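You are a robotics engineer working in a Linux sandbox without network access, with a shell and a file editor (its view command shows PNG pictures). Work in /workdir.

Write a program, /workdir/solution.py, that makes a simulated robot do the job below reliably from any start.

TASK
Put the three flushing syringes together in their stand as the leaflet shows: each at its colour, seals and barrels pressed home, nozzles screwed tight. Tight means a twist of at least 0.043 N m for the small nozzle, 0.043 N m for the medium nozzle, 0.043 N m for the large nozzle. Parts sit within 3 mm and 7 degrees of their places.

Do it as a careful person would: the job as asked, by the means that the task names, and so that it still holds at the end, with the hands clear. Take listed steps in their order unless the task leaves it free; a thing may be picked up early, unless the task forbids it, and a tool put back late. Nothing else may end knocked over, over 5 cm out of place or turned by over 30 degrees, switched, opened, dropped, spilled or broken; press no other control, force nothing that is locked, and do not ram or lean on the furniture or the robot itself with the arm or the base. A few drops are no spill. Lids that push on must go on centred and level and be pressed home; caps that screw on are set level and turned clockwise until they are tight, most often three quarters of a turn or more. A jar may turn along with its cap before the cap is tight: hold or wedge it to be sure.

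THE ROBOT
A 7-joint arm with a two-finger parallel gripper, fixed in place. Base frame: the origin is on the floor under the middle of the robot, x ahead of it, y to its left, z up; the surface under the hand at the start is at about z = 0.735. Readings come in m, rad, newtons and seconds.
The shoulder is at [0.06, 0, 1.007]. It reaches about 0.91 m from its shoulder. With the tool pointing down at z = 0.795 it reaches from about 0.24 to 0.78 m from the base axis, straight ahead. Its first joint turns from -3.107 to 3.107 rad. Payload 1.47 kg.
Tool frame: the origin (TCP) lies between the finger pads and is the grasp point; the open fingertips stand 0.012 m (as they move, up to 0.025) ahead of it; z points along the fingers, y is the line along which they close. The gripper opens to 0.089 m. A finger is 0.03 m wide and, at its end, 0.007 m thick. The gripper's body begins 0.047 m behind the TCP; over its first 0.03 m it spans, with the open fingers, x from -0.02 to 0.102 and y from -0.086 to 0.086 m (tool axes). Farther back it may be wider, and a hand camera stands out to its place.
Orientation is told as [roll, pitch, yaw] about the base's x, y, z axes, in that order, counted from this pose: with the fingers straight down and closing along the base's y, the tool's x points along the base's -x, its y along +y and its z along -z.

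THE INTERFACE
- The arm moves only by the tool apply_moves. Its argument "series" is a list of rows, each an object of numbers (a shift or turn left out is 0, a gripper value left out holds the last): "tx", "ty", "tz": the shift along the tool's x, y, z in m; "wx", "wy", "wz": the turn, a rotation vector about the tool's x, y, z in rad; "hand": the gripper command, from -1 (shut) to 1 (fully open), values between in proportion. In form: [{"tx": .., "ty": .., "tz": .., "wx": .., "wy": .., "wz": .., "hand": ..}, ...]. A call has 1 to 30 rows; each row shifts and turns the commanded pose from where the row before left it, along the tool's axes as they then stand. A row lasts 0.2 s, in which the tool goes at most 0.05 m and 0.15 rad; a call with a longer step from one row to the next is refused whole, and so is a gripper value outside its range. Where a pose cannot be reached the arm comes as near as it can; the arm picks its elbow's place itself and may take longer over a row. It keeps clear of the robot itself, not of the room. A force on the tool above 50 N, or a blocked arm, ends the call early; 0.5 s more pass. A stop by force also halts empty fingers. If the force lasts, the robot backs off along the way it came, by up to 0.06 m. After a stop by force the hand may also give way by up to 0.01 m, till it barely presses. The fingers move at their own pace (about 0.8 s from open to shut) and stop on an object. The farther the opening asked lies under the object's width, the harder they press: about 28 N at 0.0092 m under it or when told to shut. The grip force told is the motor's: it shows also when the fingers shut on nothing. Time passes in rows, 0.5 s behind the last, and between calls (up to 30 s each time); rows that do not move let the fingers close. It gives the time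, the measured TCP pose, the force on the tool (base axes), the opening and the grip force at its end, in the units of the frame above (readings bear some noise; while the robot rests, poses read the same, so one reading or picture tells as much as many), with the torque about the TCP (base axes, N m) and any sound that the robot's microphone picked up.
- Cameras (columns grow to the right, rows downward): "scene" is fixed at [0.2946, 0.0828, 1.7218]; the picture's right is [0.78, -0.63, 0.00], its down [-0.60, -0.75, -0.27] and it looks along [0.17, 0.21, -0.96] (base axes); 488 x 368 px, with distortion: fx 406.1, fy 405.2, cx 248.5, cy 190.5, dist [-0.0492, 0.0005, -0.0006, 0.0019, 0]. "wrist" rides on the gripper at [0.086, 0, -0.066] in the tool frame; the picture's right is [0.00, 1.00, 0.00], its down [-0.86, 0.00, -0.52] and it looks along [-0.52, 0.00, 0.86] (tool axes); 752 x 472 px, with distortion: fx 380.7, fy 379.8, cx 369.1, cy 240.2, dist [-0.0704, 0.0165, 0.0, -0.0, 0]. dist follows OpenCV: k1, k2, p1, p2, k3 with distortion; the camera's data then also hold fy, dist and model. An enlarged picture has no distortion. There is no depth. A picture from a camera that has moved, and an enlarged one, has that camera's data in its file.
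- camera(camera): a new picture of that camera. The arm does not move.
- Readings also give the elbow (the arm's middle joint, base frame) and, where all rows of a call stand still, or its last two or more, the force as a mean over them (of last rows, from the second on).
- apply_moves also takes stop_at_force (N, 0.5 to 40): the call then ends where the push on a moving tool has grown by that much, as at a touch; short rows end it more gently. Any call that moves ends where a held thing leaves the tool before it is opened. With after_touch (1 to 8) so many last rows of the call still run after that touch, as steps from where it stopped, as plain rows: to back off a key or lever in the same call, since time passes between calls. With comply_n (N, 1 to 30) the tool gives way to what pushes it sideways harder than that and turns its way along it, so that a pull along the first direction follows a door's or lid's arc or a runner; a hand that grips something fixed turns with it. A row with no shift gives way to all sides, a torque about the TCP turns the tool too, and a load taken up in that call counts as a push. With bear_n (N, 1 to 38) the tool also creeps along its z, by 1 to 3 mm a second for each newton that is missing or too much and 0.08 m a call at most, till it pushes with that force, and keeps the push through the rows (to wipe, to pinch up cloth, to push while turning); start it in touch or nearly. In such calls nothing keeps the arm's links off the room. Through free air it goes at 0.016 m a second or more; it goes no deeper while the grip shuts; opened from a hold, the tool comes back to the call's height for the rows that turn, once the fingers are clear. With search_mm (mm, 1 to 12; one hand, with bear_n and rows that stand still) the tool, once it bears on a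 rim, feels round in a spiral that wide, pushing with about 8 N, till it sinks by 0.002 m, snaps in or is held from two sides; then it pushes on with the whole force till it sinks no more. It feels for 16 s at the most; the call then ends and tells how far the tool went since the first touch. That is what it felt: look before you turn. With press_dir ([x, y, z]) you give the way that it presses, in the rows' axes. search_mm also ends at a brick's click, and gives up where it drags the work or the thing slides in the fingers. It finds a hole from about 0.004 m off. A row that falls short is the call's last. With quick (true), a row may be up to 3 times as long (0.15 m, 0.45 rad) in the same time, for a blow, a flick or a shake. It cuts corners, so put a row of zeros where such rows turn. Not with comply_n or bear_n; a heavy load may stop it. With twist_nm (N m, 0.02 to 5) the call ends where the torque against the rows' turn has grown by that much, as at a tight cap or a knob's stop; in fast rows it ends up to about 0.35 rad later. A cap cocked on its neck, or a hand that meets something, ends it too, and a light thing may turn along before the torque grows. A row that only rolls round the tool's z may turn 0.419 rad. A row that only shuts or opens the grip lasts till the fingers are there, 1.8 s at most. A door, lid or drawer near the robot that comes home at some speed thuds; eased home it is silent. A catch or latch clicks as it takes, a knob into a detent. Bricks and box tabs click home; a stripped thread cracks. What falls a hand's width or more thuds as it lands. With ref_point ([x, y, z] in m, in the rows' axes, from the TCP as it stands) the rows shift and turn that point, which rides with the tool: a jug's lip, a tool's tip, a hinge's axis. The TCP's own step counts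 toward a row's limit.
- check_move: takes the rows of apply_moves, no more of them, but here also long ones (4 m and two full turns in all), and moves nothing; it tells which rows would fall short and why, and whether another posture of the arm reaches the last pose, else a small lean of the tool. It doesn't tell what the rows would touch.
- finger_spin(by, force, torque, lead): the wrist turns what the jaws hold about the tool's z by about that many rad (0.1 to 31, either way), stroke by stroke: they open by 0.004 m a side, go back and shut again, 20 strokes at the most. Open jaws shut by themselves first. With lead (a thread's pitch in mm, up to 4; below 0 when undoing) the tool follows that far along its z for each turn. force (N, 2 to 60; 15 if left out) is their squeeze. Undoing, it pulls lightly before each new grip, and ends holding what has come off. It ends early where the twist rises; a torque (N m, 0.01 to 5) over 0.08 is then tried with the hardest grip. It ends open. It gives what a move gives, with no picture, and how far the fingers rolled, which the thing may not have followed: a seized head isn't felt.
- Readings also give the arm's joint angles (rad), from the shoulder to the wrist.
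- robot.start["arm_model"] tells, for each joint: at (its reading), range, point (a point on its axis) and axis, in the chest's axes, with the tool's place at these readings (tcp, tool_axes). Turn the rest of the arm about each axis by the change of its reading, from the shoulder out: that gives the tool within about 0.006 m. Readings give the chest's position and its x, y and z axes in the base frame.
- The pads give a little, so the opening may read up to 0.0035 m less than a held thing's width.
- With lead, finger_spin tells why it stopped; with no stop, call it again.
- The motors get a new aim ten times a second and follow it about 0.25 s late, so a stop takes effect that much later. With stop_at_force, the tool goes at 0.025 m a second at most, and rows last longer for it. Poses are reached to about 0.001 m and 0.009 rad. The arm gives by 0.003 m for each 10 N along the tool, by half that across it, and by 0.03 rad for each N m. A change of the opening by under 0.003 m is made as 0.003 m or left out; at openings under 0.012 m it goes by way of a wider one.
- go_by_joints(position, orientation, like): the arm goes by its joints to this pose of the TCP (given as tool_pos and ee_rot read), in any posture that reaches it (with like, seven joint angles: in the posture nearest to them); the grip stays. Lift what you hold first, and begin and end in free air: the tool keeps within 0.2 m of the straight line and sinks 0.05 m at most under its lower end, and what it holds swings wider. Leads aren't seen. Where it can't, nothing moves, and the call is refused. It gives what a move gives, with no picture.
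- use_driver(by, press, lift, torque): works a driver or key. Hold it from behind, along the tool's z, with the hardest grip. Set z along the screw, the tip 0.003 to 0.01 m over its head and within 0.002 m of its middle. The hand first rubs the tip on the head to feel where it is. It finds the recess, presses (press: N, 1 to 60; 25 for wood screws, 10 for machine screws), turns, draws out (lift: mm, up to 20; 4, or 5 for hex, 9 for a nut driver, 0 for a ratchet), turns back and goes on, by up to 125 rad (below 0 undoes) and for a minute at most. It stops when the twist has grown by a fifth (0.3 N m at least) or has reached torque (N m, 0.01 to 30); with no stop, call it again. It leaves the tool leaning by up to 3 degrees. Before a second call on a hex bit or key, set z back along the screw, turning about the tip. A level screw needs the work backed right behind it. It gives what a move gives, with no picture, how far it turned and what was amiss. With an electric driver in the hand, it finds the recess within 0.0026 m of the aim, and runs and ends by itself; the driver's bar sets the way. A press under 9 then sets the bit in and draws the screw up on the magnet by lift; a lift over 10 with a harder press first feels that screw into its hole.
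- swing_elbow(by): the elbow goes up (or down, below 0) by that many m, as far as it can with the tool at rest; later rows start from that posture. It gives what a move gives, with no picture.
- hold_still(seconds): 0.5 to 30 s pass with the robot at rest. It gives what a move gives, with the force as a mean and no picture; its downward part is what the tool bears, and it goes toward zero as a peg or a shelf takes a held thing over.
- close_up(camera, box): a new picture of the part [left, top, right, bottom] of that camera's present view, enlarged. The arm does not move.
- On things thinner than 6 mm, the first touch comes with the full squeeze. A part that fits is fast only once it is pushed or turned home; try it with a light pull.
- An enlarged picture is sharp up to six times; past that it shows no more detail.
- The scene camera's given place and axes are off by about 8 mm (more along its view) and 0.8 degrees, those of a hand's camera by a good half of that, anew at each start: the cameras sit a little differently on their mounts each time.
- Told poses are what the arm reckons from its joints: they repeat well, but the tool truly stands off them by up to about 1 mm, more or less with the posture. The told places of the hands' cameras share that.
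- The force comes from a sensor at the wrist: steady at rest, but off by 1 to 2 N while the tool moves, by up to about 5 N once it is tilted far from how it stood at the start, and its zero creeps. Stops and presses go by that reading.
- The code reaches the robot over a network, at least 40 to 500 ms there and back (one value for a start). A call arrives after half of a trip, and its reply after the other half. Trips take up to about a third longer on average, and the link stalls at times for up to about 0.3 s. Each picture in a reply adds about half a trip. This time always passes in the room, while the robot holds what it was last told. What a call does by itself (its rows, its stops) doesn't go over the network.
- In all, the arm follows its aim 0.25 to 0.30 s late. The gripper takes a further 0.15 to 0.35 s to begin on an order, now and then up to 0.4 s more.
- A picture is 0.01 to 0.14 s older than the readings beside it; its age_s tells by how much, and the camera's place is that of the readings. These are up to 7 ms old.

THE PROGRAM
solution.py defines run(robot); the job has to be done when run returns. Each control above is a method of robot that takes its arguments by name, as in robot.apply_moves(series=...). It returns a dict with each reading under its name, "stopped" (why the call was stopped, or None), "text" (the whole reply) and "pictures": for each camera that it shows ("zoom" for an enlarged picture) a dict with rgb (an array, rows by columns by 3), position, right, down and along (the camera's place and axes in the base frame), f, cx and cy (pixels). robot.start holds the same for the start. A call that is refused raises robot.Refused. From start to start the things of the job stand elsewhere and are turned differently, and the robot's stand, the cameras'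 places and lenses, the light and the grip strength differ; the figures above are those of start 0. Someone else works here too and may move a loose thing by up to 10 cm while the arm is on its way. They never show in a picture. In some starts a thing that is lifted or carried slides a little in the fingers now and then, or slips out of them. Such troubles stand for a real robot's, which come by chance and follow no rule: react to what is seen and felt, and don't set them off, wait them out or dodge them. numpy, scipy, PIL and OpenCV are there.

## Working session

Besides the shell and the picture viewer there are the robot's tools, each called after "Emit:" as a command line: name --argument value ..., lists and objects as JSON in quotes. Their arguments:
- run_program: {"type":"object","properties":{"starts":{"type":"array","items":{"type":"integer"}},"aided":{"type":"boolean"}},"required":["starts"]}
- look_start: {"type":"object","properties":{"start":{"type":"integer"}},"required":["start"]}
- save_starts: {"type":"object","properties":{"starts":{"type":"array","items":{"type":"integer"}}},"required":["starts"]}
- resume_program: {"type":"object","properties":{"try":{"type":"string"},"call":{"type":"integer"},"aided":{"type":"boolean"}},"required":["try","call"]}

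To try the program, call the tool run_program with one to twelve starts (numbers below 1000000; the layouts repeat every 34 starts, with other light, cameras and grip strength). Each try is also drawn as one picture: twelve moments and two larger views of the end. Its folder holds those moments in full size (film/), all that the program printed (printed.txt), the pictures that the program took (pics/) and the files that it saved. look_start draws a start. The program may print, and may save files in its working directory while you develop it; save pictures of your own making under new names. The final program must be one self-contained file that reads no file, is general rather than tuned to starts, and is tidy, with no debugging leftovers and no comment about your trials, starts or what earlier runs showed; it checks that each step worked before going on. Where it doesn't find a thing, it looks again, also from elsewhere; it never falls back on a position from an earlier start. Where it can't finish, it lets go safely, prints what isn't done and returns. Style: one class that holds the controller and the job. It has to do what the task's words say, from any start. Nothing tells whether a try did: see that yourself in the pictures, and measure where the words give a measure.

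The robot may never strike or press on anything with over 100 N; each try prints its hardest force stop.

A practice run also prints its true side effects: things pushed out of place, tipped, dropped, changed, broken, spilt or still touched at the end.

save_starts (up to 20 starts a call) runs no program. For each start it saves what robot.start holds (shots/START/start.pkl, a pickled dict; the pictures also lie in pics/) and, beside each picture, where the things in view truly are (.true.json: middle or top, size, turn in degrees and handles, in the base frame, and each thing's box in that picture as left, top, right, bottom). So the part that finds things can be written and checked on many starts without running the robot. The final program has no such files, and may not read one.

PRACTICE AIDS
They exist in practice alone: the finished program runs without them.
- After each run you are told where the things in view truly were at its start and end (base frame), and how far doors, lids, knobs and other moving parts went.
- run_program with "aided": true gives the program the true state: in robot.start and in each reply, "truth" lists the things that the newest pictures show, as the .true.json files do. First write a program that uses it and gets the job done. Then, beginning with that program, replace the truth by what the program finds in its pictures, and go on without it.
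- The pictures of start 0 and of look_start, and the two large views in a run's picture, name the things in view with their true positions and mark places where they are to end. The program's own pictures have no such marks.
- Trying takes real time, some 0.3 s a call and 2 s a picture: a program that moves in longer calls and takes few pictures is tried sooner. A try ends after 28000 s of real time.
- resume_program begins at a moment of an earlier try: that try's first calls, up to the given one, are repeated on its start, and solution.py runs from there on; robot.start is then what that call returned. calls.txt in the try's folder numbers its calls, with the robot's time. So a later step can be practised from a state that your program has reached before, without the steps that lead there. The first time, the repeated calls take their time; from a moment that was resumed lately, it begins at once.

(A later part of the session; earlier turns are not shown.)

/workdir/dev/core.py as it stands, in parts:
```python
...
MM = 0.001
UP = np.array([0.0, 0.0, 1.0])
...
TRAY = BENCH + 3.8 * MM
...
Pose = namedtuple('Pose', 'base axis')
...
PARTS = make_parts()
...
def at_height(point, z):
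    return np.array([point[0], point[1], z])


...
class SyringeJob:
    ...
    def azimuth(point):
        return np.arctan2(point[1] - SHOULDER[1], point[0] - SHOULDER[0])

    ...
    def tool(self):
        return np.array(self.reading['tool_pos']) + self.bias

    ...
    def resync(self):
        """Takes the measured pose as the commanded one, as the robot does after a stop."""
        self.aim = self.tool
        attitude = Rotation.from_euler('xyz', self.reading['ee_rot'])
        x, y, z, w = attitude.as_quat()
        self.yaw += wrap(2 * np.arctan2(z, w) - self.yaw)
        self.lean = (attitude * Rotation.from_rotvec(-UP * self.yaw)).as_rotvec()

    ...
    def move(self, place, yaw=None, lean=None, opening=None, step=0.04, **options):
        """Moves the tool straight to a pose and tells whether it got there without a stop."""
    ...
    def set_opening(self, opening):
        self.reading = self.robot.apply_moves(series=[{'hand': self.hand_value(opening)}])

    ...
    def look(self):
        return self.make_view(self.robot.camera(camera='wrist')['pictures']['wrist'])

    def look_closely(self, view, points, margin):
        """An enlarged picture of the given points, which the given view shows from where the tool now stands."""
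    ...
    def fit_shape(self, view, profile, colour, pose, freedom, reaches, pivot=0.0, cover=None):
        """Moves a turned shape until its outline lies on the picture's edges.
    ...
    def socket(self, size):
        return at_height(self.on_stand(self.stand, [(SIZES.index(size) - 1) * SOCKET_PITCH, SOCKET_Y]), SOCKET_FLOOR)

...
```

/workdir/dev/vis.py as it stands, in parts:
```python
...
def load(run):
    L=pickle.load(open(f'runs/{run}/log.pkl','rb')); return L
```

View /tmp/m.png

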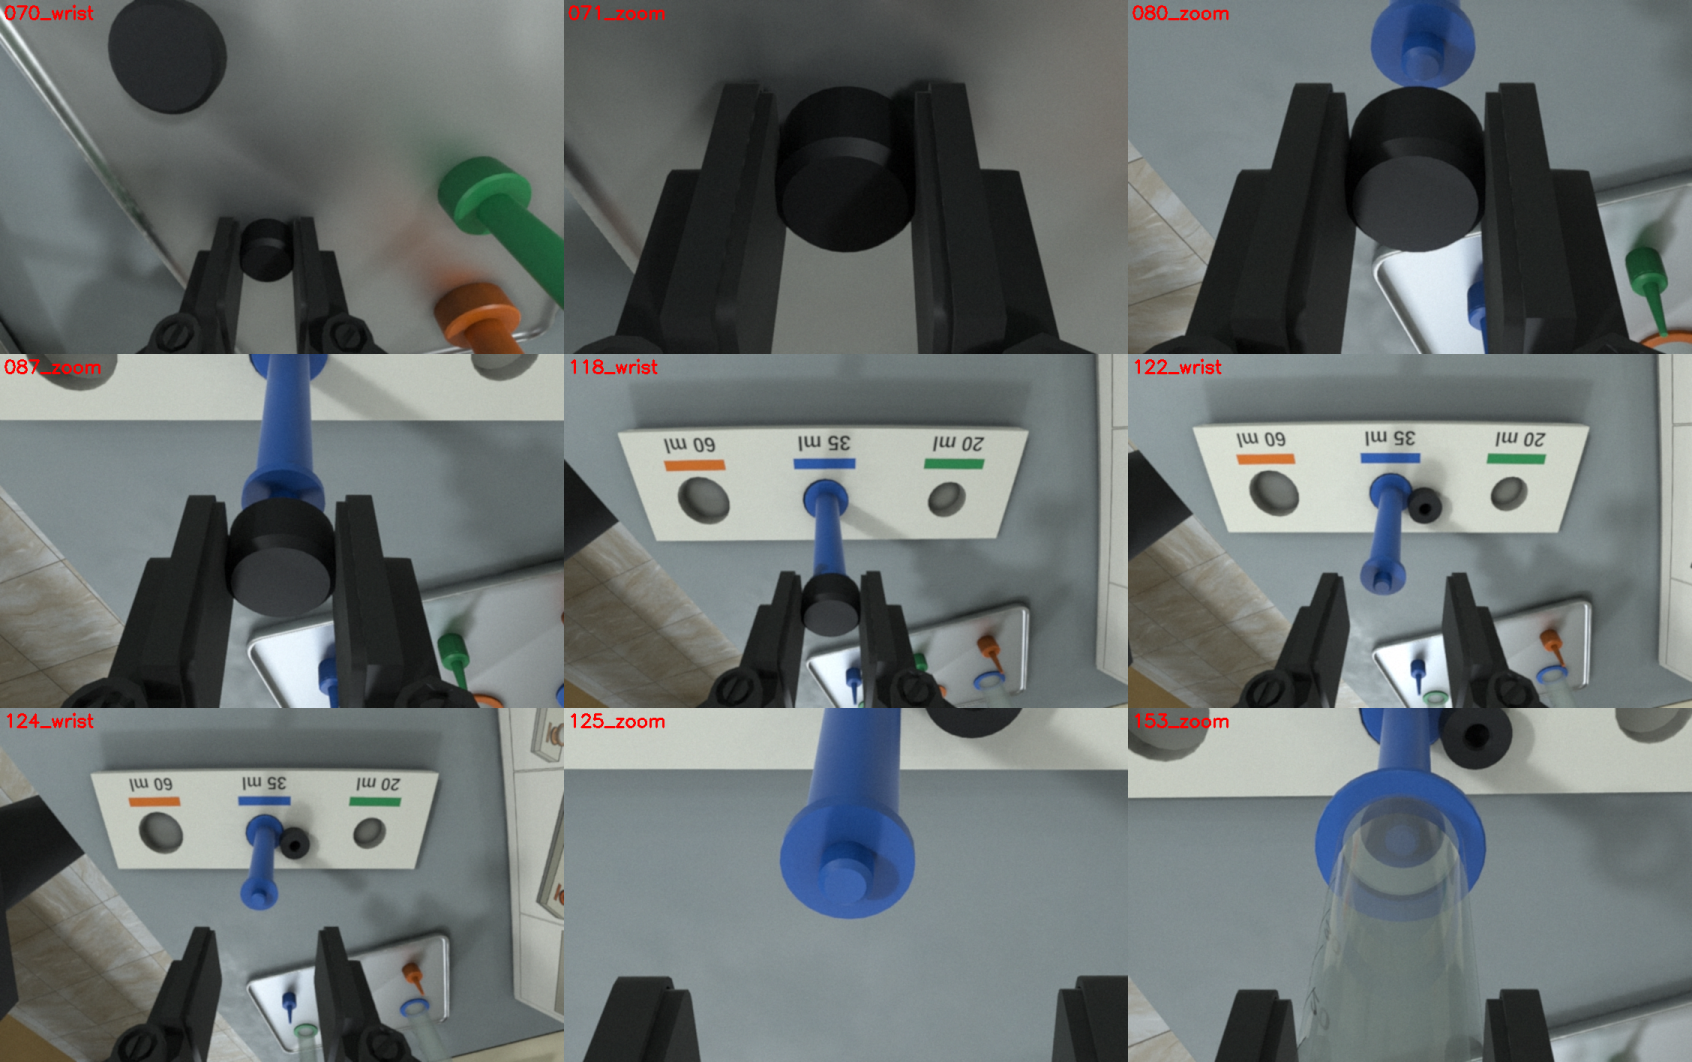

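```bash
cd /workdir; python3 - <<'E'
import pickle, json, glob, numpy as np
s=pickle.load(open('shots/0/start.pkl','rb'))
print([k for k in s]); 
print(json.dumps(s['arm_model'])[:2500])
for i in range(20):
    s=pickle.load(open(f'shots/{i}/start.pkl','rb'))
    T={}
    for f in glob.glob(f'shots/{i}/pics/*.true.json'):
        d=json.load(open(f))
        d=d if isinstance(d,list) else d.get('things',d)
        for t in d: T[t['name']]=t
    far=sorted([(round(float(np.hypot(t['centre'][0]-s['chest position'][0]-.06,t['centre'][1]-s['chest position'][1])),3),n) for n,t in T.items() if any(k in n for k in('barrel','seal','plunger','nozzle')) and 'tray' not in n])
    print(i,s['chest position'],s['tool_pos'],far[-3:],far[0])
E
```

```text
['stopped', 'text', 'clock', 'tool_pos', 'ee_rot', 'ft_force', 'ft_torque', 'finger_gap', 'grasp_force', 'joint angles', 'elbow', 'chest position', 'chest axes', 'pictures', 'arm_model']
{"at": [1.23674, -0.12008, 0.02234, 1.8497, 0.00244, 1.41215, -1.88356], "range": [[-3.05433, 3.05433], [-2.02458, 2.05949], [-3.05433, 3.05433], [-0.05236, 3.15905], [-3.05433, 3.05433], [-1.65806, 3.10669], [-3.05433, 3.05433]], "point": [[0.06, 0.0, 0.0], [0.06, 0.0, 0.0], [0.0485, -0.0332, 0.2909], [0.0645, 0.0164, 0.2972], [0.1719, 0.35, 0.3195], [0.1719, 0.35, 0.3195], [0.1953, 0.4223, 0.2225]], "axis": [[0.0, 0.0, 1.0], [-0.9447, 0.3278, 0.0], [-0.0393, -0.1132, 0.9928], [-0.9518, 0.3068, -0.0027], [0.3033, 0.9397, -0.1582], [-0.9517, 0.3071, -0.0003], [0.0002, -0.0003, -1.0]], "slides": [false, false, false, false, false, false, false], "tcp": [0.1953, 0.4223, 0.0727], "tool_axes": [[-1.0, -0.0005, -0.0002], [-0.0005, 1.0, -0.0003], [0.0002, -0.0003, -1.0]]}
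0 [0.0002, -0.0, 1.0069] [0.195, 0.4223, 1.0797] [(0.66, 'small seal'), (0.676, 'medium barrel'), (0.678, 'large plunger')] (0.507, 'medium nozzle')
1 [-0.0002, -0.0, 1.007] [0.3882, 0.0403, 1.0613] [(0.633, 'large barrel'), (0.642, 'large nozzle'), (0.689, 'medium barrel')] (0.396, 'medium plunger')
2 [0.0002, 0.0001, 1.0071] [0.3209, 0.3088, 1.0444] [(0.7, 'large plunger'), (0.73, 'large nozzle'), (0.752, 'medium barrel')] (0.531, 'large seal')
3 [0.0, -0.0001, 1.007] [0.128, 0.3771, 1.0289] [(0.625, 'large nozzle'), (0.634, 'large plunger'), (0.664, 'medium barrel')] (0.464, 'large seal')
4 [0.0001, -0.0001, 1.0071] [0.445, 0.1255, 0.9825] [(0.658, 'large nozzle'), (0.669, 'large plunger'), (0.669, 'medium barrel')] (0.5, 'large seal')
5 [0.0001, 0.0, 1.007] [0.4567, 0.0755, 0.9854] [(0.688, 'large barrel'), (0.688, 'large nozzle'), (0.74, 'medium barrel')] (0.518, 'large seal')
6 [0.0002, -0.0, 1.007] [0.1866, 0.3074, 1.0657] [(0.695, 'large barrel'), (0.697, 'large nozzle'), (0.749, 'medium barrel')] (0.523, 'large seal')
7 [0.0001, 0.0003, 1.007] [0.4181, -0.0201, 1.0145] [(0.661, 'large barrel'), (0.684, 'large nozzle'), (0.723, 'medium barrel')] (0.414, 'large seal')
8 [0.0001, 0.0, 1.007] [0.4152, -0.0285, 1.0865] [(0.639, 'large nozzle'), (0.643, 'large plunger'), (0.653, 'medium barrel')] (0.474, 'large seal')
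9 [0.0001, -0.0001, 1.007] [0.4567, 0.1707, 1.0664] [(0.612, 'large barrel'), (0.664, 'large nozzle'), (0.683, 'medium barrel')] (0.432, 'large seal')
10 [0.0, 0.0, 1.0069] [0.3732, 0.1382, 0.9915] [(0.699, 'small seal'), (0.712, 'large plunger'), (0.74, 'medium barrel')] (0.551, 'large seal')
11 [-0.0001, -0.0002, 1.0069] [0.3759, 0.3787, 1.0862] [(0.662, 'medium barrel'), (0.677, 'small seal'), (0.696, 'large plunger')] (0.493, 'medium nozzle')
12 [-0.0001, 0.0001, 1.0069] [0.3828, 0.1503, 1.0579] [(0.699, 'large barrel'), (0.722, 'large nozzle'), (0.761, 'medium barrel')] (0.53, 'medium plunger')
13 [-0.0, 0.0, 1.0069] [0.2387, 0.297, 1.0107] [(0.567, 'large plunger'), (0.611, 'large nozzle'), (0.632, 'medium barrel')] (0.4, 'large seal')
14 [-0.0002, 0.0002, 1.0069] [0.3623, 0.3379, 1.0122] [(0.624, 'large barrel'), (0.684, 'large nozzle'), (0.697, 'medium barrel')] (0.403, 'large seal')
15 [-0.0, -0.0001, 1.0069] [0.4113, 0.2126, 1.0731] [(0.617, 'large nozzle'), (0.638, 'large barrel'), (0.678, 'medium barrel')] (0.441, 'large seal')
16 [-0.0001, -0.0, 1.0068] [0.1236, 0.4057, 0.9787] [(0.685, 'large barrel'), (0.725, 'large nozzle'), (0.753, 'medium barrel')] (0.451, 'large seal')
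17 [-0.0001, -0.0, 1.0069] [0.4029, 0.0609, 1.037] [(0.63, 'medium barrel'), (0.642, 'small seal'), (0.684, 'large plunger')] (0.463, 'medium nozzle')
18 [0.0001, -0.0001, 1.0069] [0.233, 0.4019, 1.0414] [(0.68, 'small plunger'), (0.709, 'small seal'), (0.745, 'large plunger')] (0.517, 'medium nozzle')
19 [-0.0, 0.0, 1.007] [0.3955, 0.1359, 1.0862] [(0.694, 'large plunger'), (0.705, 'small seal'), (0.718, 'medium barrel')] (0.545, 'medium plunger')
```

```bash
cd /workdir; cat > dev/e6.py <<'E'

np.set_printoptions(precision=4, suppress=True, linewidth=200)
class X(SyringeJob):
    def show(s, tag, text=False):
        l = s.reading
        print(tag, 't', l['clock'], 'p', (s.tool * 1000).round(1), 'r', l['ee_rot'], 'F', l['ft_force'], 'T', l['ft_torque'], 'gap', l['finger_gap'], l['stopped'], {k: v for k, v in l.items() if k not in ('text', 'truth', 'pictures', 'clock', 'tool_pos', 'ee_rot', 'ft_force', 'ft_torque', 'finger_gap', 'grasp_force', 'stopped', 'joint angles', 'elbow', 'chest position', 'chest axes', "joints allow a turn about the tool's z of")})
        if text: print('     ', l['text'][:400].replace('\n', ' | '))
    def rows(s, rows, tag, text=False, **o):
        s.reading = s.robot.apply_moves(series=rows, **o); s.show(tag, text)
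    def truth(s, *names):
        r = s.robot.camera(camera='wrist')
        for t in r.get('truth', []):
            if any(n in t['name'] for n in names): print('   truth', t)
def run(robot):
    s = X(robot); s.mount = np.array([3.3814, 0.5263, 8.975, 1.3473, 1.462, 3.2496]) / 1000; s.bias = np.array([0.28, 1.58, 0.22]) / 1000
    s.show('start'); s.truth('medium plunger', 'medium seal')
    s.rows([{'tz': 0.004}] * 3, 'touch', True, stop_at_force=3)
    s.rows([{}] * 3, 'still')
    s.rows([{}] * 10, 'bear10', True, bear_n=10); s.truth('medium plunger', 'medium seal')
    s.rows([{}] * 3, 'still')
    s.rows([{}] * 15, 'bear20', True, bear_n=20)
    s.rows([{}] * 15, 'bear30', True, bear_n=30)
    s.rows([{}] * 15, 'bear38', True, bear_n=38); s.truth('medium plunger', 'medium seal')
    s.rows([{}] * 3, 'still')
    s.rows([{}] * 15, 'bear2', True, bear_n=2)
    s.rows([{}] * 3, 'still')
    s.rows([{'tz': -0.002}], 'up'); s.rows([{'tz': -0.002}], 'up'); s.rows([{'tz': -0.002}], 'up'); s.truth('medium plunger', 'medium seal')
    s.rows([{'tz': 0.002}] * 2, 'down')
    s.rows([{'hand': 0.0}], 'open'); s.rows([{'tz': -0.03}], 'up'); s.truth('medium plunger', 'medium seal')
E
cat dev/core.py dev/e6.py > solution.py
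```

```text
(no output)
```

Emit:
resume_program --try "008_start0" --call 74 --aided true

```text
start 0: the program ran to its end; ended at 123 s after 21 calls; force stops 0; side effects: none; picture: runs/009_start0/film.png
truly, at the start (base frame, m): syringe stand middle [0.441, 0.338, 0.745], turned -158.0 degrees; small plunger middle [0.303, 0.555, 0.789], turned -41.0 degrees; medium plunger middle [0.254, 0.498, 0.795], turned -41.0 degrees; large plunger middle [0.352, 0.612, 0.801], turned -41.0 degrees; small seal middle [0.412, 0.559, 0.745], turned -41.0 degrees; small barrel middle [0.6, 0.075, 0.788], turned -49.0 degrees; small nozzle middle [0.606, 0.183, 0.758], turned -49.0 degrees; medium seal middle [0.363, 0.503, 0.745], turned -41.0 degrees; medium barrel middle [0.714, 0.173, 0.793], turned -49.0 degrees; medium nozzle middle [0.549, 0.135, 0.758], turned -49.0 degrees; large seal middle [0.315, 0.446, 0.745], turned -41.0 degrees; large barrel middle [0.657, 0.124, 0.8], turned -49.0 degrees; large nozzle middle [0.663, 0.232, 0.758], turned -49.0 degrees; plunger tray middle [0.333, 0.529, 0.739], turned -41.0 degrees
truly, at the end (base frame, m): syringe stand middle [0.441, 0.338, 0.745], turned -158.0 degrees; small plunger middle [0.303, 0.555, 0.789], turned -41.0 degrees; medium plunger middle [0.444, 0.33, 0.799], turned -64.0 degrees; large plunger middle [0.352, 0.612, 0.801], turned -41.0 degrees; small seal middle [0.412, 0.559, 0.745], turned -41.0 degrees; small barrel middle [0.6, 0.075, 0.788], turned -49.0 degrees; small nozzle middle [0.606, 0.183, 0.758], turned -49.0 degrees; medium seal middle [0.444, 0.33, 0.855], turned -127.0 degrees; medium barrel middle [0.714, 0.173, 0.793], turned -49.0 degrees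; medium nozzle middle [0.549, 0.135, 0.758], turned -49.0 degrees; large seal middle [0.315, 0.446, 0.745], turned -41.0 degrees; large barrel middle [0.657, 0.124, 0.8], turned -49.0 degrees; large nozzle middle [0.663, 0.232, 0.758], turned -49.0 degrees; plunger tray middle [0.333, 0.529, 0.739], turned -41.0 degrees; barrel tray middle [0.632, 0.153, 0.739], turned -49.0 degrees; leaflet middle [0.743, 0.449, 0.868], turned -42.0 degrees
, 'centre': [0.446, 0.331, 0.798], 'size': [0.03, 0.03, 0.111], 'yaw': -65.0, 'tilt': 1, 'foot_top_z': [0.743, 0.854]}
   truth {'name': 'medium seal', 'centre': [0.447, 0.331, 0.855], 'size': [0.023, 0.023, 0.013], 'yaw': -127.0, 'tilt': 1, 'foot_top_z': [0.848, 0.861]}
still t 110.0 p [445.8 333.  817.7] r [-0.004, 0.007, -1.185] F [-10.6, -4.8, 29.4] T [-0.19, 0.47, -0.01] gap 0.0147 None {'mean force': [-10.53, -5.1, 29.84]}
bear2 t 113.8 p [445. 332. 818.] r [0.0, 0.008, -1.187] F [-1.2, 2.0, 1.2] T [0.21, 0.05, 0.0] gap 0.0147 None {'mean force': [-1.33, 1.76, 3.42]}
      clock: 113.8 | tool_pos: [0.4447, 0.3304, 0.8178] | ee_rot: [0.0, 0.008, -1.187] | ft_force: [-1.2, 2.0, 1.2] | mean force: [-1.33, 1.76, 3.42] | ft_torque: [0.21, 0.05, 0.0] | finger_gap: 0.0147 | grasp_force: 28.0 | joint angles: [0.782, 0.328, -0.077, 2.082, 0.049, 0.73, -1.283] | elbow: [0.1648, 0.099, 1.2671] | joints allow a turn about the tool's z of: [4.887, -1.92] | chest position: [-0.0001, -0.0002, 1.007] | ch
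still t 115.2 p [445. 332. 818.] r [0.0, 0.008, -1.187] F [-0.9, 1.9, 1.4] T [0.25, 0.1, 0.0] gap 0.0147 None {'mean force': [-1.1, 1.96, 1.46]}
up t 116.2 p [444.5 331.9 818.7] r [0.0, 0.007, -1.192] F [-0.9, 3.3, -0.3] T [0.27, 0.06, 0.02] gap 0.0147 None {}
up t 117.2 p [443.8 331.6 820.1] r [0.0, 0.007, -1.192] F [-0.7, 2.7, -1.4] T [0.33, 0.07, 0.0] gap 0.0147 None {}
up t 118.2 p [443.9 331.9 821.3] r [-0.002, 0.005, -1.192] F [-1.4, 2.4, -0.8] T [0.2, 0.07, 0.0] gap 0.0147 None {}
   truth {'name': 'medium plunger', 'centre': [0.444, 0.329, 0.802], 'size': [0.03, 0.03, 0.111], 'yaw': -65.0, 'tilt': 0, 'foot_top_z': [0.746, 0.858]}
   truth {'name': 'medium seal', 'centre': [0.444, 0.329, 0.858], 'size': [0.023, 0.023, 0.013], 'yaw': -127.0, 'tilt': 0, 'foot_top_z': [0.852, 0.865]}
down t 119.8 p [444.4 332.  818.7] r [0.0, 0.005, -1.192] F [-1.2, 2.5, 0.2] T [0.27, 0.05, 0.0] gap 0.0147 None {}
open t 121.4 p [445.1 329.9 818.7] r [0.004, -0.002, -1.192] F [0.2, -0.3, 0.2] T [0.05, 0.03, 0.0] gap 0.0443 None {'mean force': [-0.43, 0.7, 0.23]}
up t 122.4 p [444.7 329.9 848.2] r [0.005, -0.002, -1.192] F [-0.1, -0.7, 0.7] T [0.11, -0.01, 0.0] gap 0.0443 None {}
   truth {'name': 'medium plunger', 'centre': [0.444, 0.33, 0.799], 'size': [0.03, 0.03, 0.111], 'yaw': -64.0, 'tilt': 0, 'foot_top_z': [0.743, 0.854]}
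   truth {'name': 'medium seal', 'centre': [0.444, 0.33, 0.855], 'size': [0.023, 0.023, 0.013], 'yaw': -127.0, 'tilt': 0, 'foot_top_z': [0.848, 0.861]}
```

```bash
cd /workdir; cut -c1-330 runs/009_start0/printed.txt | head -30; cat runs/009_start0/calls.txt | tail -25
```

```text
start t 88.7 p [445.4 330.2 885. ] r [-0.002, 0.002, -1.187] F [-0.2, 0.2, 0.2] T [-0.02, -0.03, 0.01] gap 0.0231 None {'arm_model': {'at': [1.23674, -0.12008, 0.02234, 1.8497, 0.00244, 1.41215, -1.88356], 'range': [[-3.05433, 3.05433], [-2.02458, 2.05949], [-3.05433, 3.05433], [-0.05236, 3.15905], [-3.05433, 3.05433], [-1.65806
   truth {'name': 'medium plunger', 'centre': [0.445, 0.33, 0.799], 'size': [0.03, 0.03, 0.111], 'yaw': -68.0, 'tilt': 0, 'foot_top_z': [0.743, 0.854]}
   truth {'name': 'medium seal', 'centre': [0.445, 0.329, 0.864], 'size': [0.023, 0.023, 0.013], 'yaw': -139.0, 'tilt': 0, 'foot_top_z': [0.858, 0.871]}
touch t 90.7 p [445.2 330.1 877.2] r [0.0, 0.002, -1.187] F [0.0, 0.0, 1.8] T [0.05, -0.02, -0.01] gap 0.0231 stopped in row 3: the force on the tool changed by as much as was asked; the commanded pose now lies on the row's line, as far along as the tool got {'stopped in row 3': "the force on the tool changed by as much as was a
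      clock: 90.7 | tool_pos: [0.4449, 0.3285, 0.877] | ee_rot: [0.0, 0.002, -1.187] | ft_force: [0.0, 0.0, 1.8] | ft_torque: [0.05, -0.02, -0.01] | finger_gap: 0.0231 | grasp_force: 28.0 | joint angles: [0.805, 0.225, -0.103, 2.033, 0.031, 0.885, -1.271] | elbow: [0.1452, 0.08, 1.2812] | joints allow a turn about the tool's z o
still t 92.1 p [445.2 330.1 877.2] r [-0.002, 0.002, -1.187] F [0.1, 0.2, 1.3] T [0.01, 0.01, 0.0] gap 0.0231 None {'mean force': [-0.04, 0.13, 1.23]}
bear10 t 94.9 p [447.  331.3 876.9] r [0.004, 0.003, -1.189] F [-0.6, -0.6, 9.5] T [-0.07, 0.05, 0.0] gap 0.0231 None {'mean force': [-0.59, -0.67, 9.01]}
      clock: 94.9 | tool_pos: [0.4467, 0.3297, 0.8767] | ee_rot: [0.004, 0.003, -1.189] | ft_force: [-0.6, -0.6, 9.5] | mean force: [-0.59, -0.67, 9.01] | ft_torque: [-0.07, 0.05, 0.0] | finger_gap: 0.0231 | grasp_force: 27.7 | joint angles: [0.803, 0.229, -0.103, 2.032, 0.033, 0.878, -1.272] | elbow: [0.1449, 0.0809, 1.2809] | 
   truth {'name': 'medium plunger', 'centre': [0.446, 0.33, 0.799], 'size': [0.03, 0.03, 0.111], 'yaw': -68.0, 'tilt': 1, 'foot_top_z': [0.743, 0.855]}
   truth {'name': 'medium seal', 'centre': [0.447, 0.33, 0.856], 'size': [0.023, 0.023, 0.013], 'yaw': -139.0, 'tilt': 0, 'foot_top_z': [0.849, 0.863]}
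still t 96.8 p [446.9 331.3 876.9] r [0.004, 0.003, -1.189] F [-0.4, -0.8, 9.2] T [-0.04, 0.1, 0.01] gap 0.0231 None {'mean force': [-0.56, -0.83, 9.41]}
bear20 t 100.6 p [448.8 333.2 876.5] r [0.012, 0.007, -1.189] F [-2.1, -1.9, 20.5] T [-0.03, 0.09, 0.0] gap 0.0231 None {'mean force': [-1.94, -1.68, 19.1]}
      clock: 100.6 | tool_pos: [0.4485, 0.3316, 0.8763] | ee_rot: [0.012, 0.007, -1.189] | ft_force: [-2.1, -1.9, 20.5] | mean force: [-1.94, -1.68, 19.1] | ft_torque: [-0.03, 0.09, 0.0] | finger_gap: 0.0231 | grasp_force: 28.0 | joint angles: [0.801, 0.232, -0.099, 2.03, 0.033, 0.867, -1.272] | elbow: [0.146, 0.0811, 1.2799] | 
bear30 t 104.4 p [448.9 334.2 857.3] r [0.014, 0.01, -1.189] F [-3.5, -1.8, 24.6] T [-0.05, 0.18, -0.01] gap 0.0229 None {'mean force': [-2.35, -1.19, 24.77], 'heard': 'snap'}
      clock: 104.4 | tool_pos: [0.4486, 0.3326, 0.8571] | ee_rot: [0.014, 0.01, -1.189] | ft_force: [-3.5, -1.8, 24.6] | mean force: [-2.35, -1.19, 24.77] | ft_torque: [-0.05, 0.18, -0.01] | finger_gap: 0.0229 | grasp_force: 28.2 | joint angles: [0.794, 0.265, -0.094, 2.047, 0.042, 0.817, -1.278] | elbow: [0.1532, 0.0869, 1.276]
bear38 t 108.2 p [445.8 332.9 817.8] r [-0.004, 0.009, -1.187] F [-10.5, -5.2, 30.3] T [-0.21, 0.51, -0.02] gap 0.0147 None {'mean force': [-6.05, -3.39, 28.65]}
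      clock: 108.2 | tool_pos: [0.4455, 0.3313, 0.8176] | ee_rot: [-0.004, 0.009, -1.187] | ft_force: [-10.5, -5.2, 30.3] | mean force: [-6.05, -3.39, 28.65] | ft_torque: [-0.21, 0.51, -0.02] | finger_gap: 0.0147 | grasp_force: 27.9 | joint angles: [0.784, 0.337, -0.079, 2.07, 0.052, 0.737, -1.285] | elbow: [0.1671, 0.1, 1.266] 
   truth {'name': 'medium plunger', 'centre': [0.446, 0.331, 0.798], 'size': [0.03, 0.03, 0.111], 'yaw': -65.0, 'tilt': 1, 'foot_top_z': [0.743, 0.854]}
   truth {'name': 'medium seal', 'centre': [0.447, 0.331, 0.855], 'size': [0.023, 0.023, 0.013], 'yaw': -127.0, 'tilt': 1, 'foot_top_z': [0.848, 0.861]}
still t 110.0 p [445.8 333.  817.7] r [-0.004, 0.007, -1.185] F [-10.6, -4.8, 29.4] T [-0.19, 0.47, -0.01] gap 0.0147 None {'mean force': [-10.53, -5.1, 29.84]}
bear2 t 113.8 p [445. 332. 818.] r [0.0, 0.008, -1.187] F [-1.2, 2.0, 1.2] T [0.21, 0.05, 0.0] gap 0.0147 None {'mean force': [-1.33, 1.76, 3.42]}
      clock: 113.8 | tool_pos: [0.4447, 0.3304, 0.8178] | ee_rot: [0.0, 0.008, -1.187] | ft_force: [-1.2, 2.0, 1.2] | mean force: [-1.33, 1.76, 3.42] | ft_torque: [0.21, 0.05, 0.0] | finger_gap: 0.0147 | grasp_force: 28.0 | joint angles: [0.782, 0.328, -0.077, 2.082, 0.049, 0.73, -1.283] | elbow: [0.1648, 0.099, 1.2671] | joints
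still t 115.2 p [445. 332. 818.] r [0.0, 0.008, -1.187] F [-0.9, 1.9, 1.4] T [0.25, 0.1, 0.0] gap 0.0147 None {'mean force': [-1.1, 1.96, 1.46]}
up t 116.2 p [444.5 331.9 818.7] r [0.0, 0.007, -1.192] F [-0.9, 3.3, -0.3] T [0.27, 0.06, 0.02] gap 0.0147 None {}
up t 117.2 p [443.8 331.6 820.1] r [0.0, 0.007, -1.192] F [-0.7, 2.7, -1.4] T [0.33, 0.07, 0.0] gap 0.0147 None {}
up t 118.2 p [443.9 331.9 821.3] r [-0.002, 0.005, -1.192] F [-1.4, 2.4, -0.8] T [0.2, 0.07, 0.0] gap 0.0147 None {}
   truth {'name': 'medium plunger', 'centre': [0.444, 0.329, 0.802], 'size': [0.03, 0.03, 0.111], 'yaw': -65.0, 'tilt': 0, 'foot_top_z': [0.746, 0.858]}
   truth {'name': 'medium seal', 'centre': [0.444, 0.329, 0.858], 'size': [0.023, 0.023, 0.013], 'yaw': -127.0, 'tilt': 0, 'foot_top_z': [0.852, 0.865]}
down t 119.8 p [444.4 332.  818.7] r [0.0, 0.005, -1.192] F [-1.2, 2.5, 0.2] T [0.27, 0.05, 0.0] gap 0.0147 None {}
open t 121.4 p [445.1 329.9 818.7] r [0.004, -0.002, -1.192] F [0.2, -0.3, 0.2] T [0.05, 0.03, 0.0] gap 0.0443 None {'mean force': [-0.43, 0.7, 0.23]}
71 86.9 s apply_moves
72 87.1 s camera
73 87.5 s close_up
74 88.7 s apply_moves
75 89.0 s camera
76 90.7 s apply_moves
77 92.1 s apply_moves
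78 94.9 s apply_moves
79 95.2 s camera
80 96.8 s apply_moves
81 100.6 s apply_moves
82 104.4 s apply_moves
83 108.2 s apply_moves
84 108.4 s camera
85 110.0 s apply_moves
86 113.8 s apply_moves
87 115.2 s apply_moves
88 116.2 s apply_moves
89 117.2 s apply_moves
90 118.2 s apply_moves
91 118.5 s camera
92 119.8 s apply_moves
93 121.4 s apply_moves
94 122.4 s apply_moves
95 122.7 s camera
```

```bash
cd /workdir; cat > dev/lay.py <<'E'
import pickle, json, glob, numpy as np
def truth(i):
    T={}
    for f in glob.glob(f'/workdir/shots/{i}/pics/*.true.json'):
        d=json.load(open(f))
        d=d if isinstance(d,list) else d.get('things',d)
        for t in d: T[t['name']]=t
    return T
E
python3 - <<'E'
import sys; sys.path.insert(0,'dev')
from lay import *
for i in range(20):
    T=truth(i)
    s=T.get('syringe stand'); 
    if not s: print(i,'no stand'); continue
    a=np.radians(s['yaw']); c=np.array(s['centre'][:2]); u=np.array([np.cos(a),np.sin(a)]); v=np.array([-u[1],u[0]])
    S=[c+k*.085*u+.008*v for k in(-1,0,1)]
    L=T.get('leaflet')
    out=''
    if L:
        b=np.radians(L['yaw']); lu=np.array([np.cos(b),np.sin(b)]); lv=np.array([-lu[1],lu[0]]); lc=np.array(L['centre'][:2])
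        f=lambda p:(round(float((p-lc)@lu),3),round(float((p-lc)@lv),3))
        out=str([f(p) for p in S])+' size '+str(L['size'])+' yaw %d'%L['yaw']+str([(n,f(np.array(T[n]['centre'][:2]))) for n in('large nozzle','small seal','medium barrel','large plunger') if n in T])
    print(i,[round(float(np.hypot(p[0]-.06,p[1])),3) for p in S],out)
print(T['leaflet'],T['syringe stand'],T['barrel tray'])
E
```

```text
0 [0.588, 0.507, 0.427] 
1 [0.482, 0.487, 0.506] 
2 [0.644, 0.569, 0.497] 
3 [0.607, 0.533, 0.463] 
4 [0.466, 0.551, 0.636] 
5 [0.69, 0.62, 0.553] 
6 [0.598, 0.624, 0.66] 
7 [0.475, 0.445, 0.431] 
8 [0.592, 0.59, 0.599] 
9 [0.589, 0.551, 0.525] [(-0.088, -0.209), (-0.013, -0.249), (0.062, -0.289)] size [0.42, 0.193, 0.265] yaw -52[('large nozzle', (0.245, -0.21)), ('small seal', (-0.285, -0.271)), ('medium barrel', (0.319, -0.233)), ('large plunger', (-0.366, -0.275))]
10 [0.65, 0.594, 0.546] 
11 [0.398, 0.437, 0.488] [(0.043, -0.423), (-0.025, -0.373), (-0.094, -0.323)] size [0.42, 0.193, 0.265] yaw -36[('large nozzle', (0.216, -0.238)), ('small seal', (-0.255, -0.163)), ('medium barrel', (0.294, -0.244)), ('large plunger', (-0.334, -0.173))]
12 [0.583, 0.524, 0.472] 
13 [0.371, 0.456, 0.54] 
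14 [0.493, 0.516, 0.552] [(0.064, -0.343), (-0.009, -0.301), (-0.083, -0.258)] size [0.42, 0.193, 0.265] yaw -39[('large nozzle', (0.307, -0.257)), ('small seal', (-0.218, -0.289)), ('medium barrel', (0.374, -0.295)), ('large plunger', (-0.296, -0.273))]
15 [0.562, 0.483, 0.407] [(-0.015, -0.215), (0.011, -0.295), (0.037, -0.376)] size [0.42, 0.193, 0.265] yaw -48[('large nozzle', (0.27, -0.241)), ('small seal', (-0.199, -0.211)), ('medium barrel', (0.343, -0.215)), ('large plunger', (-0.28, -0.219))]
16 [0.605, 0.53, 0.458] 
17 [0.44, 0.518, 0.599] 
18 [0.599, 0.514, 0.43] 
19 [0.518, 0.581, 0.649] Traceback (most recent call last):
  File "<stdin>", line 16, in <module>
KeyError: 'leaflet'
```

```bash
cd /workdir; cat > dev/xlib.py <<'E'

np.set_printoptions(precision=4, suppress=True, linewidth=200)
SKIP = ('text', 'truth', 'pictures', 'clock', 'tool_pos', 'ee_rot', 'ft_force', 'ft_torque', 'finger_gap', 'grasp_force', 'stopped', 'joint angles', 'elbow', 'chest position', 'chest axes', "joints allow a turn about the tool's z of", 'arm_model', 'mean force')
class X(SyringeJob):
    def show(s, tag):
        l = s.reading
        print(tag, 't', l['clock'], 'p', (s.tool * 1000).round(1), 'r', l['ee_rot'], 'F', l['ft_force'], 'T', l['ft_torque'], 'gap', l['finger_gap'], (l['stopped'] or '')[:70], {k: v for k, v in l.items() if k not in SKIP and not k.startswith('stopped')} or '')
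    def rows(s, rows, tag, **o):
        s.reading = s.robot.apply_moves(series=rows, **o); s.show(tag)
    def truth(s, *names):
        r = s.robot.camera(camera='wrist')
        for t in r.get('truth', []):
            if any(n in t['name'] for n in names): print('   truth', {k: v for k, v in t.items() if k not in ('size', 'box')})
    def flat(s, sig=0.003): return [(sig, 0, 0, 0, 0, 0), (0, sig, 0, 0, 0, 0)]
    def centre(s, xy, n=3):
        for i in range(n):
            v = s.look(); e = at_height(xy - v.tool[:2], 0)
            if np.linalg.norm(e) < 0.0005: break
            s.move(s.aim + e)
        print('centre', e * 1000)
    def setup0(s):
        s.mount = np.array([3.3814, 0.5263, 8.975, 1.3473, 1.462, 3.2496]) / 1000; s.bias = np.array([0.28, 1.58, 0.22]) / 1000
        s.stand = np.array([0.4412, 0.3389, -2.7603]); s.resync()
    def pick(s, part, xy, yaw, high=0.99):
        pose = Pose(at_height(xy, TRAY), UP)
        s.move(at_height(s.aim, high)); s.move(at_height(pose.base, high), yaw, np.zeros(3), part.width + 0.02)
        s.move(at_height(pose.base, TRAY + part.height + 0.045))
        v = s.look(); pose, q = s.fit_shape(v, part.profile, part.colour, pose, s.flat(), (3 * MM, 1.5 * MM, 0.7 * MM)); print(part[:2], pose.base, q)
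        s.look_closely(v, [pose.base, pose.base + UP * part.height], 0.025)
        s.move(s.aim + at_height(pose.base - v.tool, 0))
        s.move(at_height(s.aim, TRAY + part.grip)); s.show('down')
        v = s.look(); pose, q = s.fit_shape(v, part.profile, part.colour, pose, s.flat(), (2 * MM, 1 * MM, 0.7 * MM)); print('at grip', (pose.base - v.tool) @ v.tool_axes * 1000, q)
        s.set_opening(0); s.show('shut')
        rel = Pose((pose.base - v.tool) @ v.tool_axes * [1, 0, 1], pose.axis @ v.tool_axes)
        s.move(at_height(s.aim, high)); return rel
    def over(s, part, rel, target, z, high=0.99):
        yaw = s.stand[2] + np.pi / 2; az = s.azimuth(target); yaw = az - 0.3 - (az - 0.3 - yaw) % np.pi
        s.move(at_height(target, high), yaw); s.move(at_height(target, z + rel.base[2] + 0.02)); v = s.look()
        s.look_closely(v, [at_height(target, z + 0.015)], 0.04)
        s.move(at_height(s.aim, z + rel.base[2] + 0.004))
        s.centre((target - v.tool_axes @ rel.base)[:2])
    def steps(s, n, dz, fmax):
        for i in range(n):
            s.move(s.aim - UP * dz); s.show('step')
            if s.reading['ft_force'][2] > fmax or s.reading['stopped']: break
E
cat > dev/e7.py <<'E'
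def run(robot):
    s = X(robot); s.setup0(); size = 'medium'
    part = PARTS['barrel', size]; rel = s.pick(part, (0.714, 0.173), np.radians(-49))
    s.over(part, rel, s.socket(size), 0.8612); s.truth('medium')
    s.steps(12, 0.002, 18); s.truth('medium'); s.steps(8, 0.01, 18); s.steps(14, 0.002, 18); s.truth('medium')
E
cat dev/core.py dev/xlib.py dev/e7.py > solution.py
```

```text
(no output)
```

Emit:
resume_program --try "009_start0" --call 94 --aided true

```text
start 0: the program ran to its end; ended at 169 s after 46 calls; force stops 0; side effects: syr barrel is still touched; picture: runs/010_start0/film.png
truly, at the start (base frame, m): syringe stand middle [0.441, 0.338, 0.745], turned -158.0 degrees; small plunger middle [0.303, 0.555, 0.789], turned -41.0 degrees; medium plunger middle [0.254, 0.498, 0.795], turned -41.0 degrees; large plunger middle [0.352, 0.612, 0.801], turned -41.0 degrees; small seal middle [0.412, 0.559, 0.745], turned -41.0 degrees; small barrel middle [0.6, 0.075, 0.788], turned -49.0 degrees; small nozzle middle [0.606, 0.183, 0.758], turned -49.0 degrees; medium seal middle [0.363, 0.503, 0.745], turned -41.0 degrees; medium barrel middle [0.714, 0.173, 0.793], turned -49.0 degrees; medium nozzle middle [0.549, 0.135, 0.758], turned -49.0 degrees; large seal middle [0.315, 0.446, 0.745], turned -41.0 degrees; large barrel middle [0.657, 0.124, 0.8], turned -49.0 degrees; large nozzle middle [0.663, 0.232, 0.758], turned -49.0 degrees; plunger tray middle [0.333, 0.529, 0.739], turned -41.0 degrees
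truly, at the end (base frame, m): syringe stand middle [0.441, 0.338, 0.745], turned -158.0 degrees; small plunger middle [0.303, 0.555, 0.789], turned -41.0 degrees; medium plunger middle [0.445, 0.332, 0.798], turned -65.0 degrees; large plunger middle [0.352, 0.612, 0.801], turned -41.0 degrees; small seal middle [0.412, 0.559, 0.745], turned -41.0 degrees; small barrel middle [0.6, 0.075, 0.788], turned -49.0 degrees; small nozzle middle [0.606, 0.183, 0.758], turned -49.0 degrees; medium seal middle [0.446, 0.332, 0.855], turned -127.0 degrees; medium barrel middle [0.445, 0.332, 0.82], turned -68.0 degrees; medium nozzle middle [0.549, 0.135, 0.758], turned -49.0 degrees; large seal middle [0.315, 0.446, 0.745], turned -41.0 degrees; large barrel middle [0.657, 0.124, 0.8], turned -49.0 degrees; large nozzle middle [0.663, 0.232, 0.758], turned -49.0 degrees; plunger tray middle [0.333, 0.529, 0.739], turned -41.0 degrees; barrel tray middle [0.632, 0.153, 0.739], turned -49.0 degrees; leaflet middle [0.743, 0.449, 0.868], turned -42.0 degrees
, 0.0] gap 0.0275  
step t 156.2 p [444.3 333.9 935.5] r [-0.005, 0.001, -1.187] F [0.1, -0.1, 0.1] T [0.01, 0.01, 0.0] gap 0.0275  
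step t 157.2 p [444.3 333.5 934.5] r [-0.005, 0.001, -1.187] F [0.1, 0.0, 0.0] T [-0.01, 0.01, 0.0] gap 0.0275  
   truth {'name': 'medium plunger', 'centre': [0.444, 0.33, 0.799], 'yaw': -64.0, 'tilt': 0, 'foot_top_z': [0.743, 0.855]}
   truth {'name': 'medium seal', 'centre': [0.444, 0.331, 0.855], 'yaw': -127.0, 'tilt': 0, 'foot_top_z': [0.848, 0.862]}
   truth {'name': 'medium barrel', 'centre': [0.444, 0.331, 0.895], 'yaw': -68.0, 'tilt': 0, 'foot_top_z': [0.84, 0.949]}
   truth {'name': 'medium nozzle', 'centre': [0.549, 0.135, 0.758], 'yaw': -49.0, 'tilt': 0, 'foot_top_z': [0.739, 0.777]}
step t 158.6 p [443.9 333.2 924.4] r [-0.005, 0.001, -1.187] F [0.1, -0.3, 0.3] T [0.04, 0.01, 0.0] gap 0.0275  
step t 159.6 p [444.4 333.6 913.8] r [-0.005, 0.001, -1.187] F [0.3, -0.4, 0.3] T [0.06, 0.04, 0.0] gap 0.0275  
step t 160.6 p [443.9 332.9 904.2] r [-0.005, 0.001, -1.187] F [0.1, -0.2, 0.1] T [0.04, 0.0, 0.0] gap 0.0275  
step t 161.6 p [444.4 333.3 894.1] r [-0.005, 0.001, -1.187] F [0.3, -0.4, 0.2] T [0.06, 0.05, 0.0] gap 0.0275  
step t 162.6 p [444.4 332.7 884.7] r [-0.005, 0.001, -1.185] F [0.3, -0.2, 0.0] T [0.03, 0.04, 0.0] gap 0.0275  
step t 163.7 p [444.2 332.9 873.9] r [-0.005, 0.001, -1.187] F [0.4, -0.6, 0.1] T [0.09, 0.05, 0.01] gap 0.0275  
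step t 164.7 p [443.7 333.  864.4] r [-0.005, 0.001, -1.187] F [0.3, -0.2, -0.1] T [0.03, 0.03, 0.01] gap 0.0275  
step t 165.7 p [445.  334.1 861.2] r [-0.004, 0.001, -1.187] F [-1.6, -2.7, 12.1] T [-0.14, 0.15, 0.0] gap 0.0275  
step t 166.7 p [445.3 334.1 861.1] r [-0.004, 0.003, -1.187] F [-2.6, -2.6, 14.7] T [-0.13, 0.2, 0.0] gap 0.0275  
step t 167.6 p [445.3 334.5 861. ] r [-0.004, 0.001, -1.187] F [-3.1, -3.5, 18.0] T [-0.23, 0.24, 0.0] gap 0.0275  
step t 168.7 p [445.5 334.4 860.2] r [-0.007, 0.002, -1.187] F [-4.6, -4.0, 20.5] T [-0.31, 0.37, 0.0] gap 0.0275  {'heard': 'snap'}
   truth {'name': 'medium plunger', 'centre': [0.445, 0.332, 0.798], 'yaw': -65.0, 'tilt': 1, 'foot_top_z': [0.743, 0.854]}
   truth {'name': 'medium seal', 'centre': [0.446, 0.332, 0.855], 'yaw': -127.0, 'tilt': 1, 'foot_top_z': [0.848, 0.861]}
   truth {'name': 'medium barrel', 'centre': [0.445, 0.332, 0.82], 'yaw': -68.0, 'tilt': 1, 'foot_top_z': [0.766, 0.875]}
   truth {'name': 'medium nozzle', 'centre': [0.549, 0.135, 0.758], 'yaw': -49.0, 'tilt': 0, 'foot_top_z': [0.739, 0.777]}
```

```bash
cd /workdir; cut -c1-200 runs/010_start0/printed.txt; tail -3 runs/010_start0/calls.txt
```

```text
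('barrel', 'medium') [0.7138 0.1744 0.7388] 0.46153846153846156
down t 132.7 p [712.7 174.4 831.5] r [-0.005, 0.007, -0.854] F [0.1, -0.5, 0.1] T [0.08, 0.01, 0.0] gap 0.0483  
at grip [-1.5369  1.4064 92.5906] 0.3894736842105263
shut t 134.7 p [712.8 174.6 831.9] r [-0.005, 0.007, -0.854] F [-0.1, -0.1, 0.3] T [0.01, 0.0, 0.0] gap 0.0275  
centre [-0.0478 -0.4922  0.    ]
   truth {'name': 'medium plunger', 'centre': [0.444, 0.33, 0.799], 'yaw': -64.0, 'tilt': 0, 'foot_top_z': [0.743, 0.854]}
   truth {'name': 'medium seal', 'centre': [0.444, 0.33, 0.855], 'yaw': -127.0, 'tilt': 0, 'foot_top_z': [0.848, 0.861]}
   truth {'name': 'medium barrel', 'centre': [0.444, 0.331, 0.918], 'yaw': -68.0, 'tilt': 0, 'foot_top_z': [0.864, 0.973]}
   truth {'name': 'medium nozzle', 'centre': [0.549, 0.135, 0.758], 'yaw': -49.0, 'tilt': 0, 'foot_top_z': [0.739, 0.777]}
step t 146.2 p [444.1 333.6 956. ] r [-0.005, 0.001, -1.187] F [0.1, 0.1, 0.1] T [-0.01, 0.01, 0.01] gap 0.0275  
step t 147.2 p [444.  333.8 953.9] r [-0.005, 0.001, -1.187] F [-0.1, -0.1, 0.3] T [0.03, -0.01, 0.01] gap 0.0275  
step t 148.2 p [444.1 333.7 951.8] r [-0.005, 0.001, -1.187] F [0.1, -0.1, 0.3] T [0.02, 0.01, 0.01] gap 0.0275  
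step t 149.2 p [444.4 333.7 949.3] r [-0.005, 0.001, -1.187] F [0.2, -0.1, 0.2] T [0.02, 0.02, 0.01] gap 0.0275  
step t 150.2 p [444.3 333.8 948.3] r [-0.005, 0.001, -1.187] F [0.4, -0.1, 0.1] T [0.01, 0.05, 0.01] gap 0.0275  
step t 151.2 p [444.  333.7 946.3] r [-0.005, 0.001, -1.187] F [0.0, -0.3, 0.2] T [0.05, 0.0, 0.0] gap 0.0275  
step t 152.2 p [444.1 333.6 944. ] r [-0.005, 0.001, -1.187] F [0.2, -0.2, 0.2] T [0.04, 0.03, 0.01] gap 0.0275  
step t 153.2 p [444.  333.7 941.8] r [-0.005, 0.001, -1.187] F [0.1, -0.1, 0.2] T [0.02, 0.0, 0.01] gap 0.0275  
step t 154.2 p [444.2 333.7 939.8] r [-0.005, 0.001, -1.187] F [0.2, 0.0, 0.3] T [0.01, 0.02, 0.01] gap 0.0275  
step t 155.2 p [444.1 333.6 937.5] r [-0.005, 0.001, -1.187] F [0.2, 0.0, 0.0] T [0.01, 0.03, 0.0] gap 0.0275  
step t 156.2 p [444.3 333.9 935.5] r [-0.005, 0.001, -1.187] F [0.1, -0.1, 0.1] T [0.01, 0.01, 0.0] gap 0.0275  
step t 157.2 p [444.3 333.5 934.5] r [-0.005, 0.001, -1.187] F [0.1, 0.0, 0.0] T [-0.01, 0.01, 0.0] gap 0.0275  
   truth {'name': 'medium plunger', 'centre': [0.444, 0.33, 0.799], 'yaw': -64.0, 'tilt': 0, 'foot_top_z': [0.743, 0.855]}
   truth {'name': 'medium seal', 'centre': [0.444, 0.331, 0.855], 'yaw': -127.0, 'tilt': 0, 'foot_top_z': [0.848, 0.862]}
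   truth {'name': 'medium barrel', 'centre': [0.444, 0.331, 0.895], 'yaw': -68.0, 'tilt': 0, 'foot_top_z': [0.84, 0.949]}
   truth {'name': 'medium nozzle', 'centre': [0.549, 0.135, 0.758], 'yaw': -49.0, 'tilt': 0, 'foot_top_z': [0.739, 0.777]}
step t 158.6 p [443.9 333.2 924.4] r [-0.005, 0.001, -1.187] F [0.1, -0.3, 0.3] T [0.04, 0.01, 0.0] gap 0.0275  
step t 159.6 p [444.4 333.6 913.8] r [-0.005, 0.001, -1.187] F [0.3, -0.4, 0.3] T [0.06, 0.04, 0.0] gap 0.0275  
step t 160.6 p [443.9 332.9 904.2] r [-0.005, 0.001, -1.187] F [0.1, -0.2, 0.1] T [0.04, 0.0, 0.0] gap 0.0275  
step t 161.6 p [444.4 333.3 894.1] r [-0.005, 0.001, -1.187] F [0.3, -0.4, 0.2] T [0.06, 0.05, 0.0] gap 0.0275  
step t 162.6 p [444.4 332.7 884.7] r [-0.005, 0.001, -1.185] F [0.3, -0.2, 0.0] T [0.03, 0.04, 0.0] gap 0.0275  
step t 163.7 p [444.2 332.9 873.9] r [-0.005, 0.001, -1.187] F [0.4, -0.6, 0.1] T [0.09, 0.05, 0.01] gap 0.0275  
step t 164.7 p [443.7 333.  864.4] r [-0.005, 0.001, -1.187] F [0.3, -0.2, -0.1] T [0.03, 0.03, 0.01] gap 0.0275  
step t 165.7 p [445.  334.1 861.2] r [-0.004, 0.001, -1.187] F [-1.6, -2.7, 12.1] T [-0.14, 0.15, 0.0] gap 0.0275  
step t 166.7 p [445.3 334.1 861.1] r [-0.004, 0.003, -1.187] F [-2.6, -2.6, 14.7] T [-0.13, 0.2, 0.0] gap 0.0275  
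step t 167.6 p [445.3 334.5 861. ] r [-0.004, 0.001, -1.187] F [-3.1, -3.5, 18.0] T [-0.23, 0.24, 0.0] gap 0.0275  
step t 168.7 p [445.5 334.4 860.2] r [-0.007, 0.002, -1.187] F [-4.6, -4.0, 20.5] T [-0.31, 0.37, 0.0] gap 0.0275  {'heard': 'snap'}
   truth {'name': 'medium plunger', 'centre': [0.445, 0.332, 0.798], 'yaw': -65.0, 'tilt': 1, 'foot_top_z': [0.743, 0.854]}
   truth {'name': 'medium seal', 'centre': [0.446, 0.332, 0.855], 'yaw': -127.0, 'tilt': 1, 'foot_top_z': [0.848, 0.861]}
   truth {'name': 'medium barrel', 'centre': [0.445, 0.332, 0.82], 'yaw': -68.0, 'tilt': 1, 'foot_top_z': [0.766, 0.875]}
   truth {'name': 'medium nozzle', 'centre': [0.549, 0.135, 0.758], 'yaw': -49.0, 'tilt': 0, 'foot_top_z': [0.739, 0.777]}
138 167.6 s apply_moves
139 168.7 s apply_moves
140 168.9 s camera
```

```bash
cd /workdir; cat > dev/e8.py <<'E'
def run(robot):
    s = X(robot); s.setup0(); size = 'medium'
    s.rows([{}] * 8, 'bear', bear_n=1); s.set_opening(0.045); s.show('open'); s.resync()
    s.move(s.aim + UP * 0.05); v = s.look(); s.look_closely(v, [at_height(s.socket(size), 0.87)], 0.025); s.truth('medium barrel')
    part = PARTS['nozzle', size]; rel = s.pick(part, (0.549, 0.135), np.radians(-49))
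    s.over(part, rel, s.socket(size), 0.8746); s.truth('medium n', 'medium b')
    s.steps(16, 0.001, 4); s.truth('medium n', 'medium b')
    for i in range(12):
        s.rows([{'wz': 0.4}] * 1 , 'turn', bear_n=4, twist_nm=0.08); s.truth('medium n', 'medium b')
        if s.reading['stopped']: break
    print(s.reading['text'])
E
cat dev/core.py dev/xlib.py dev/e8.py > solution.py
```

```text
(no output)
```

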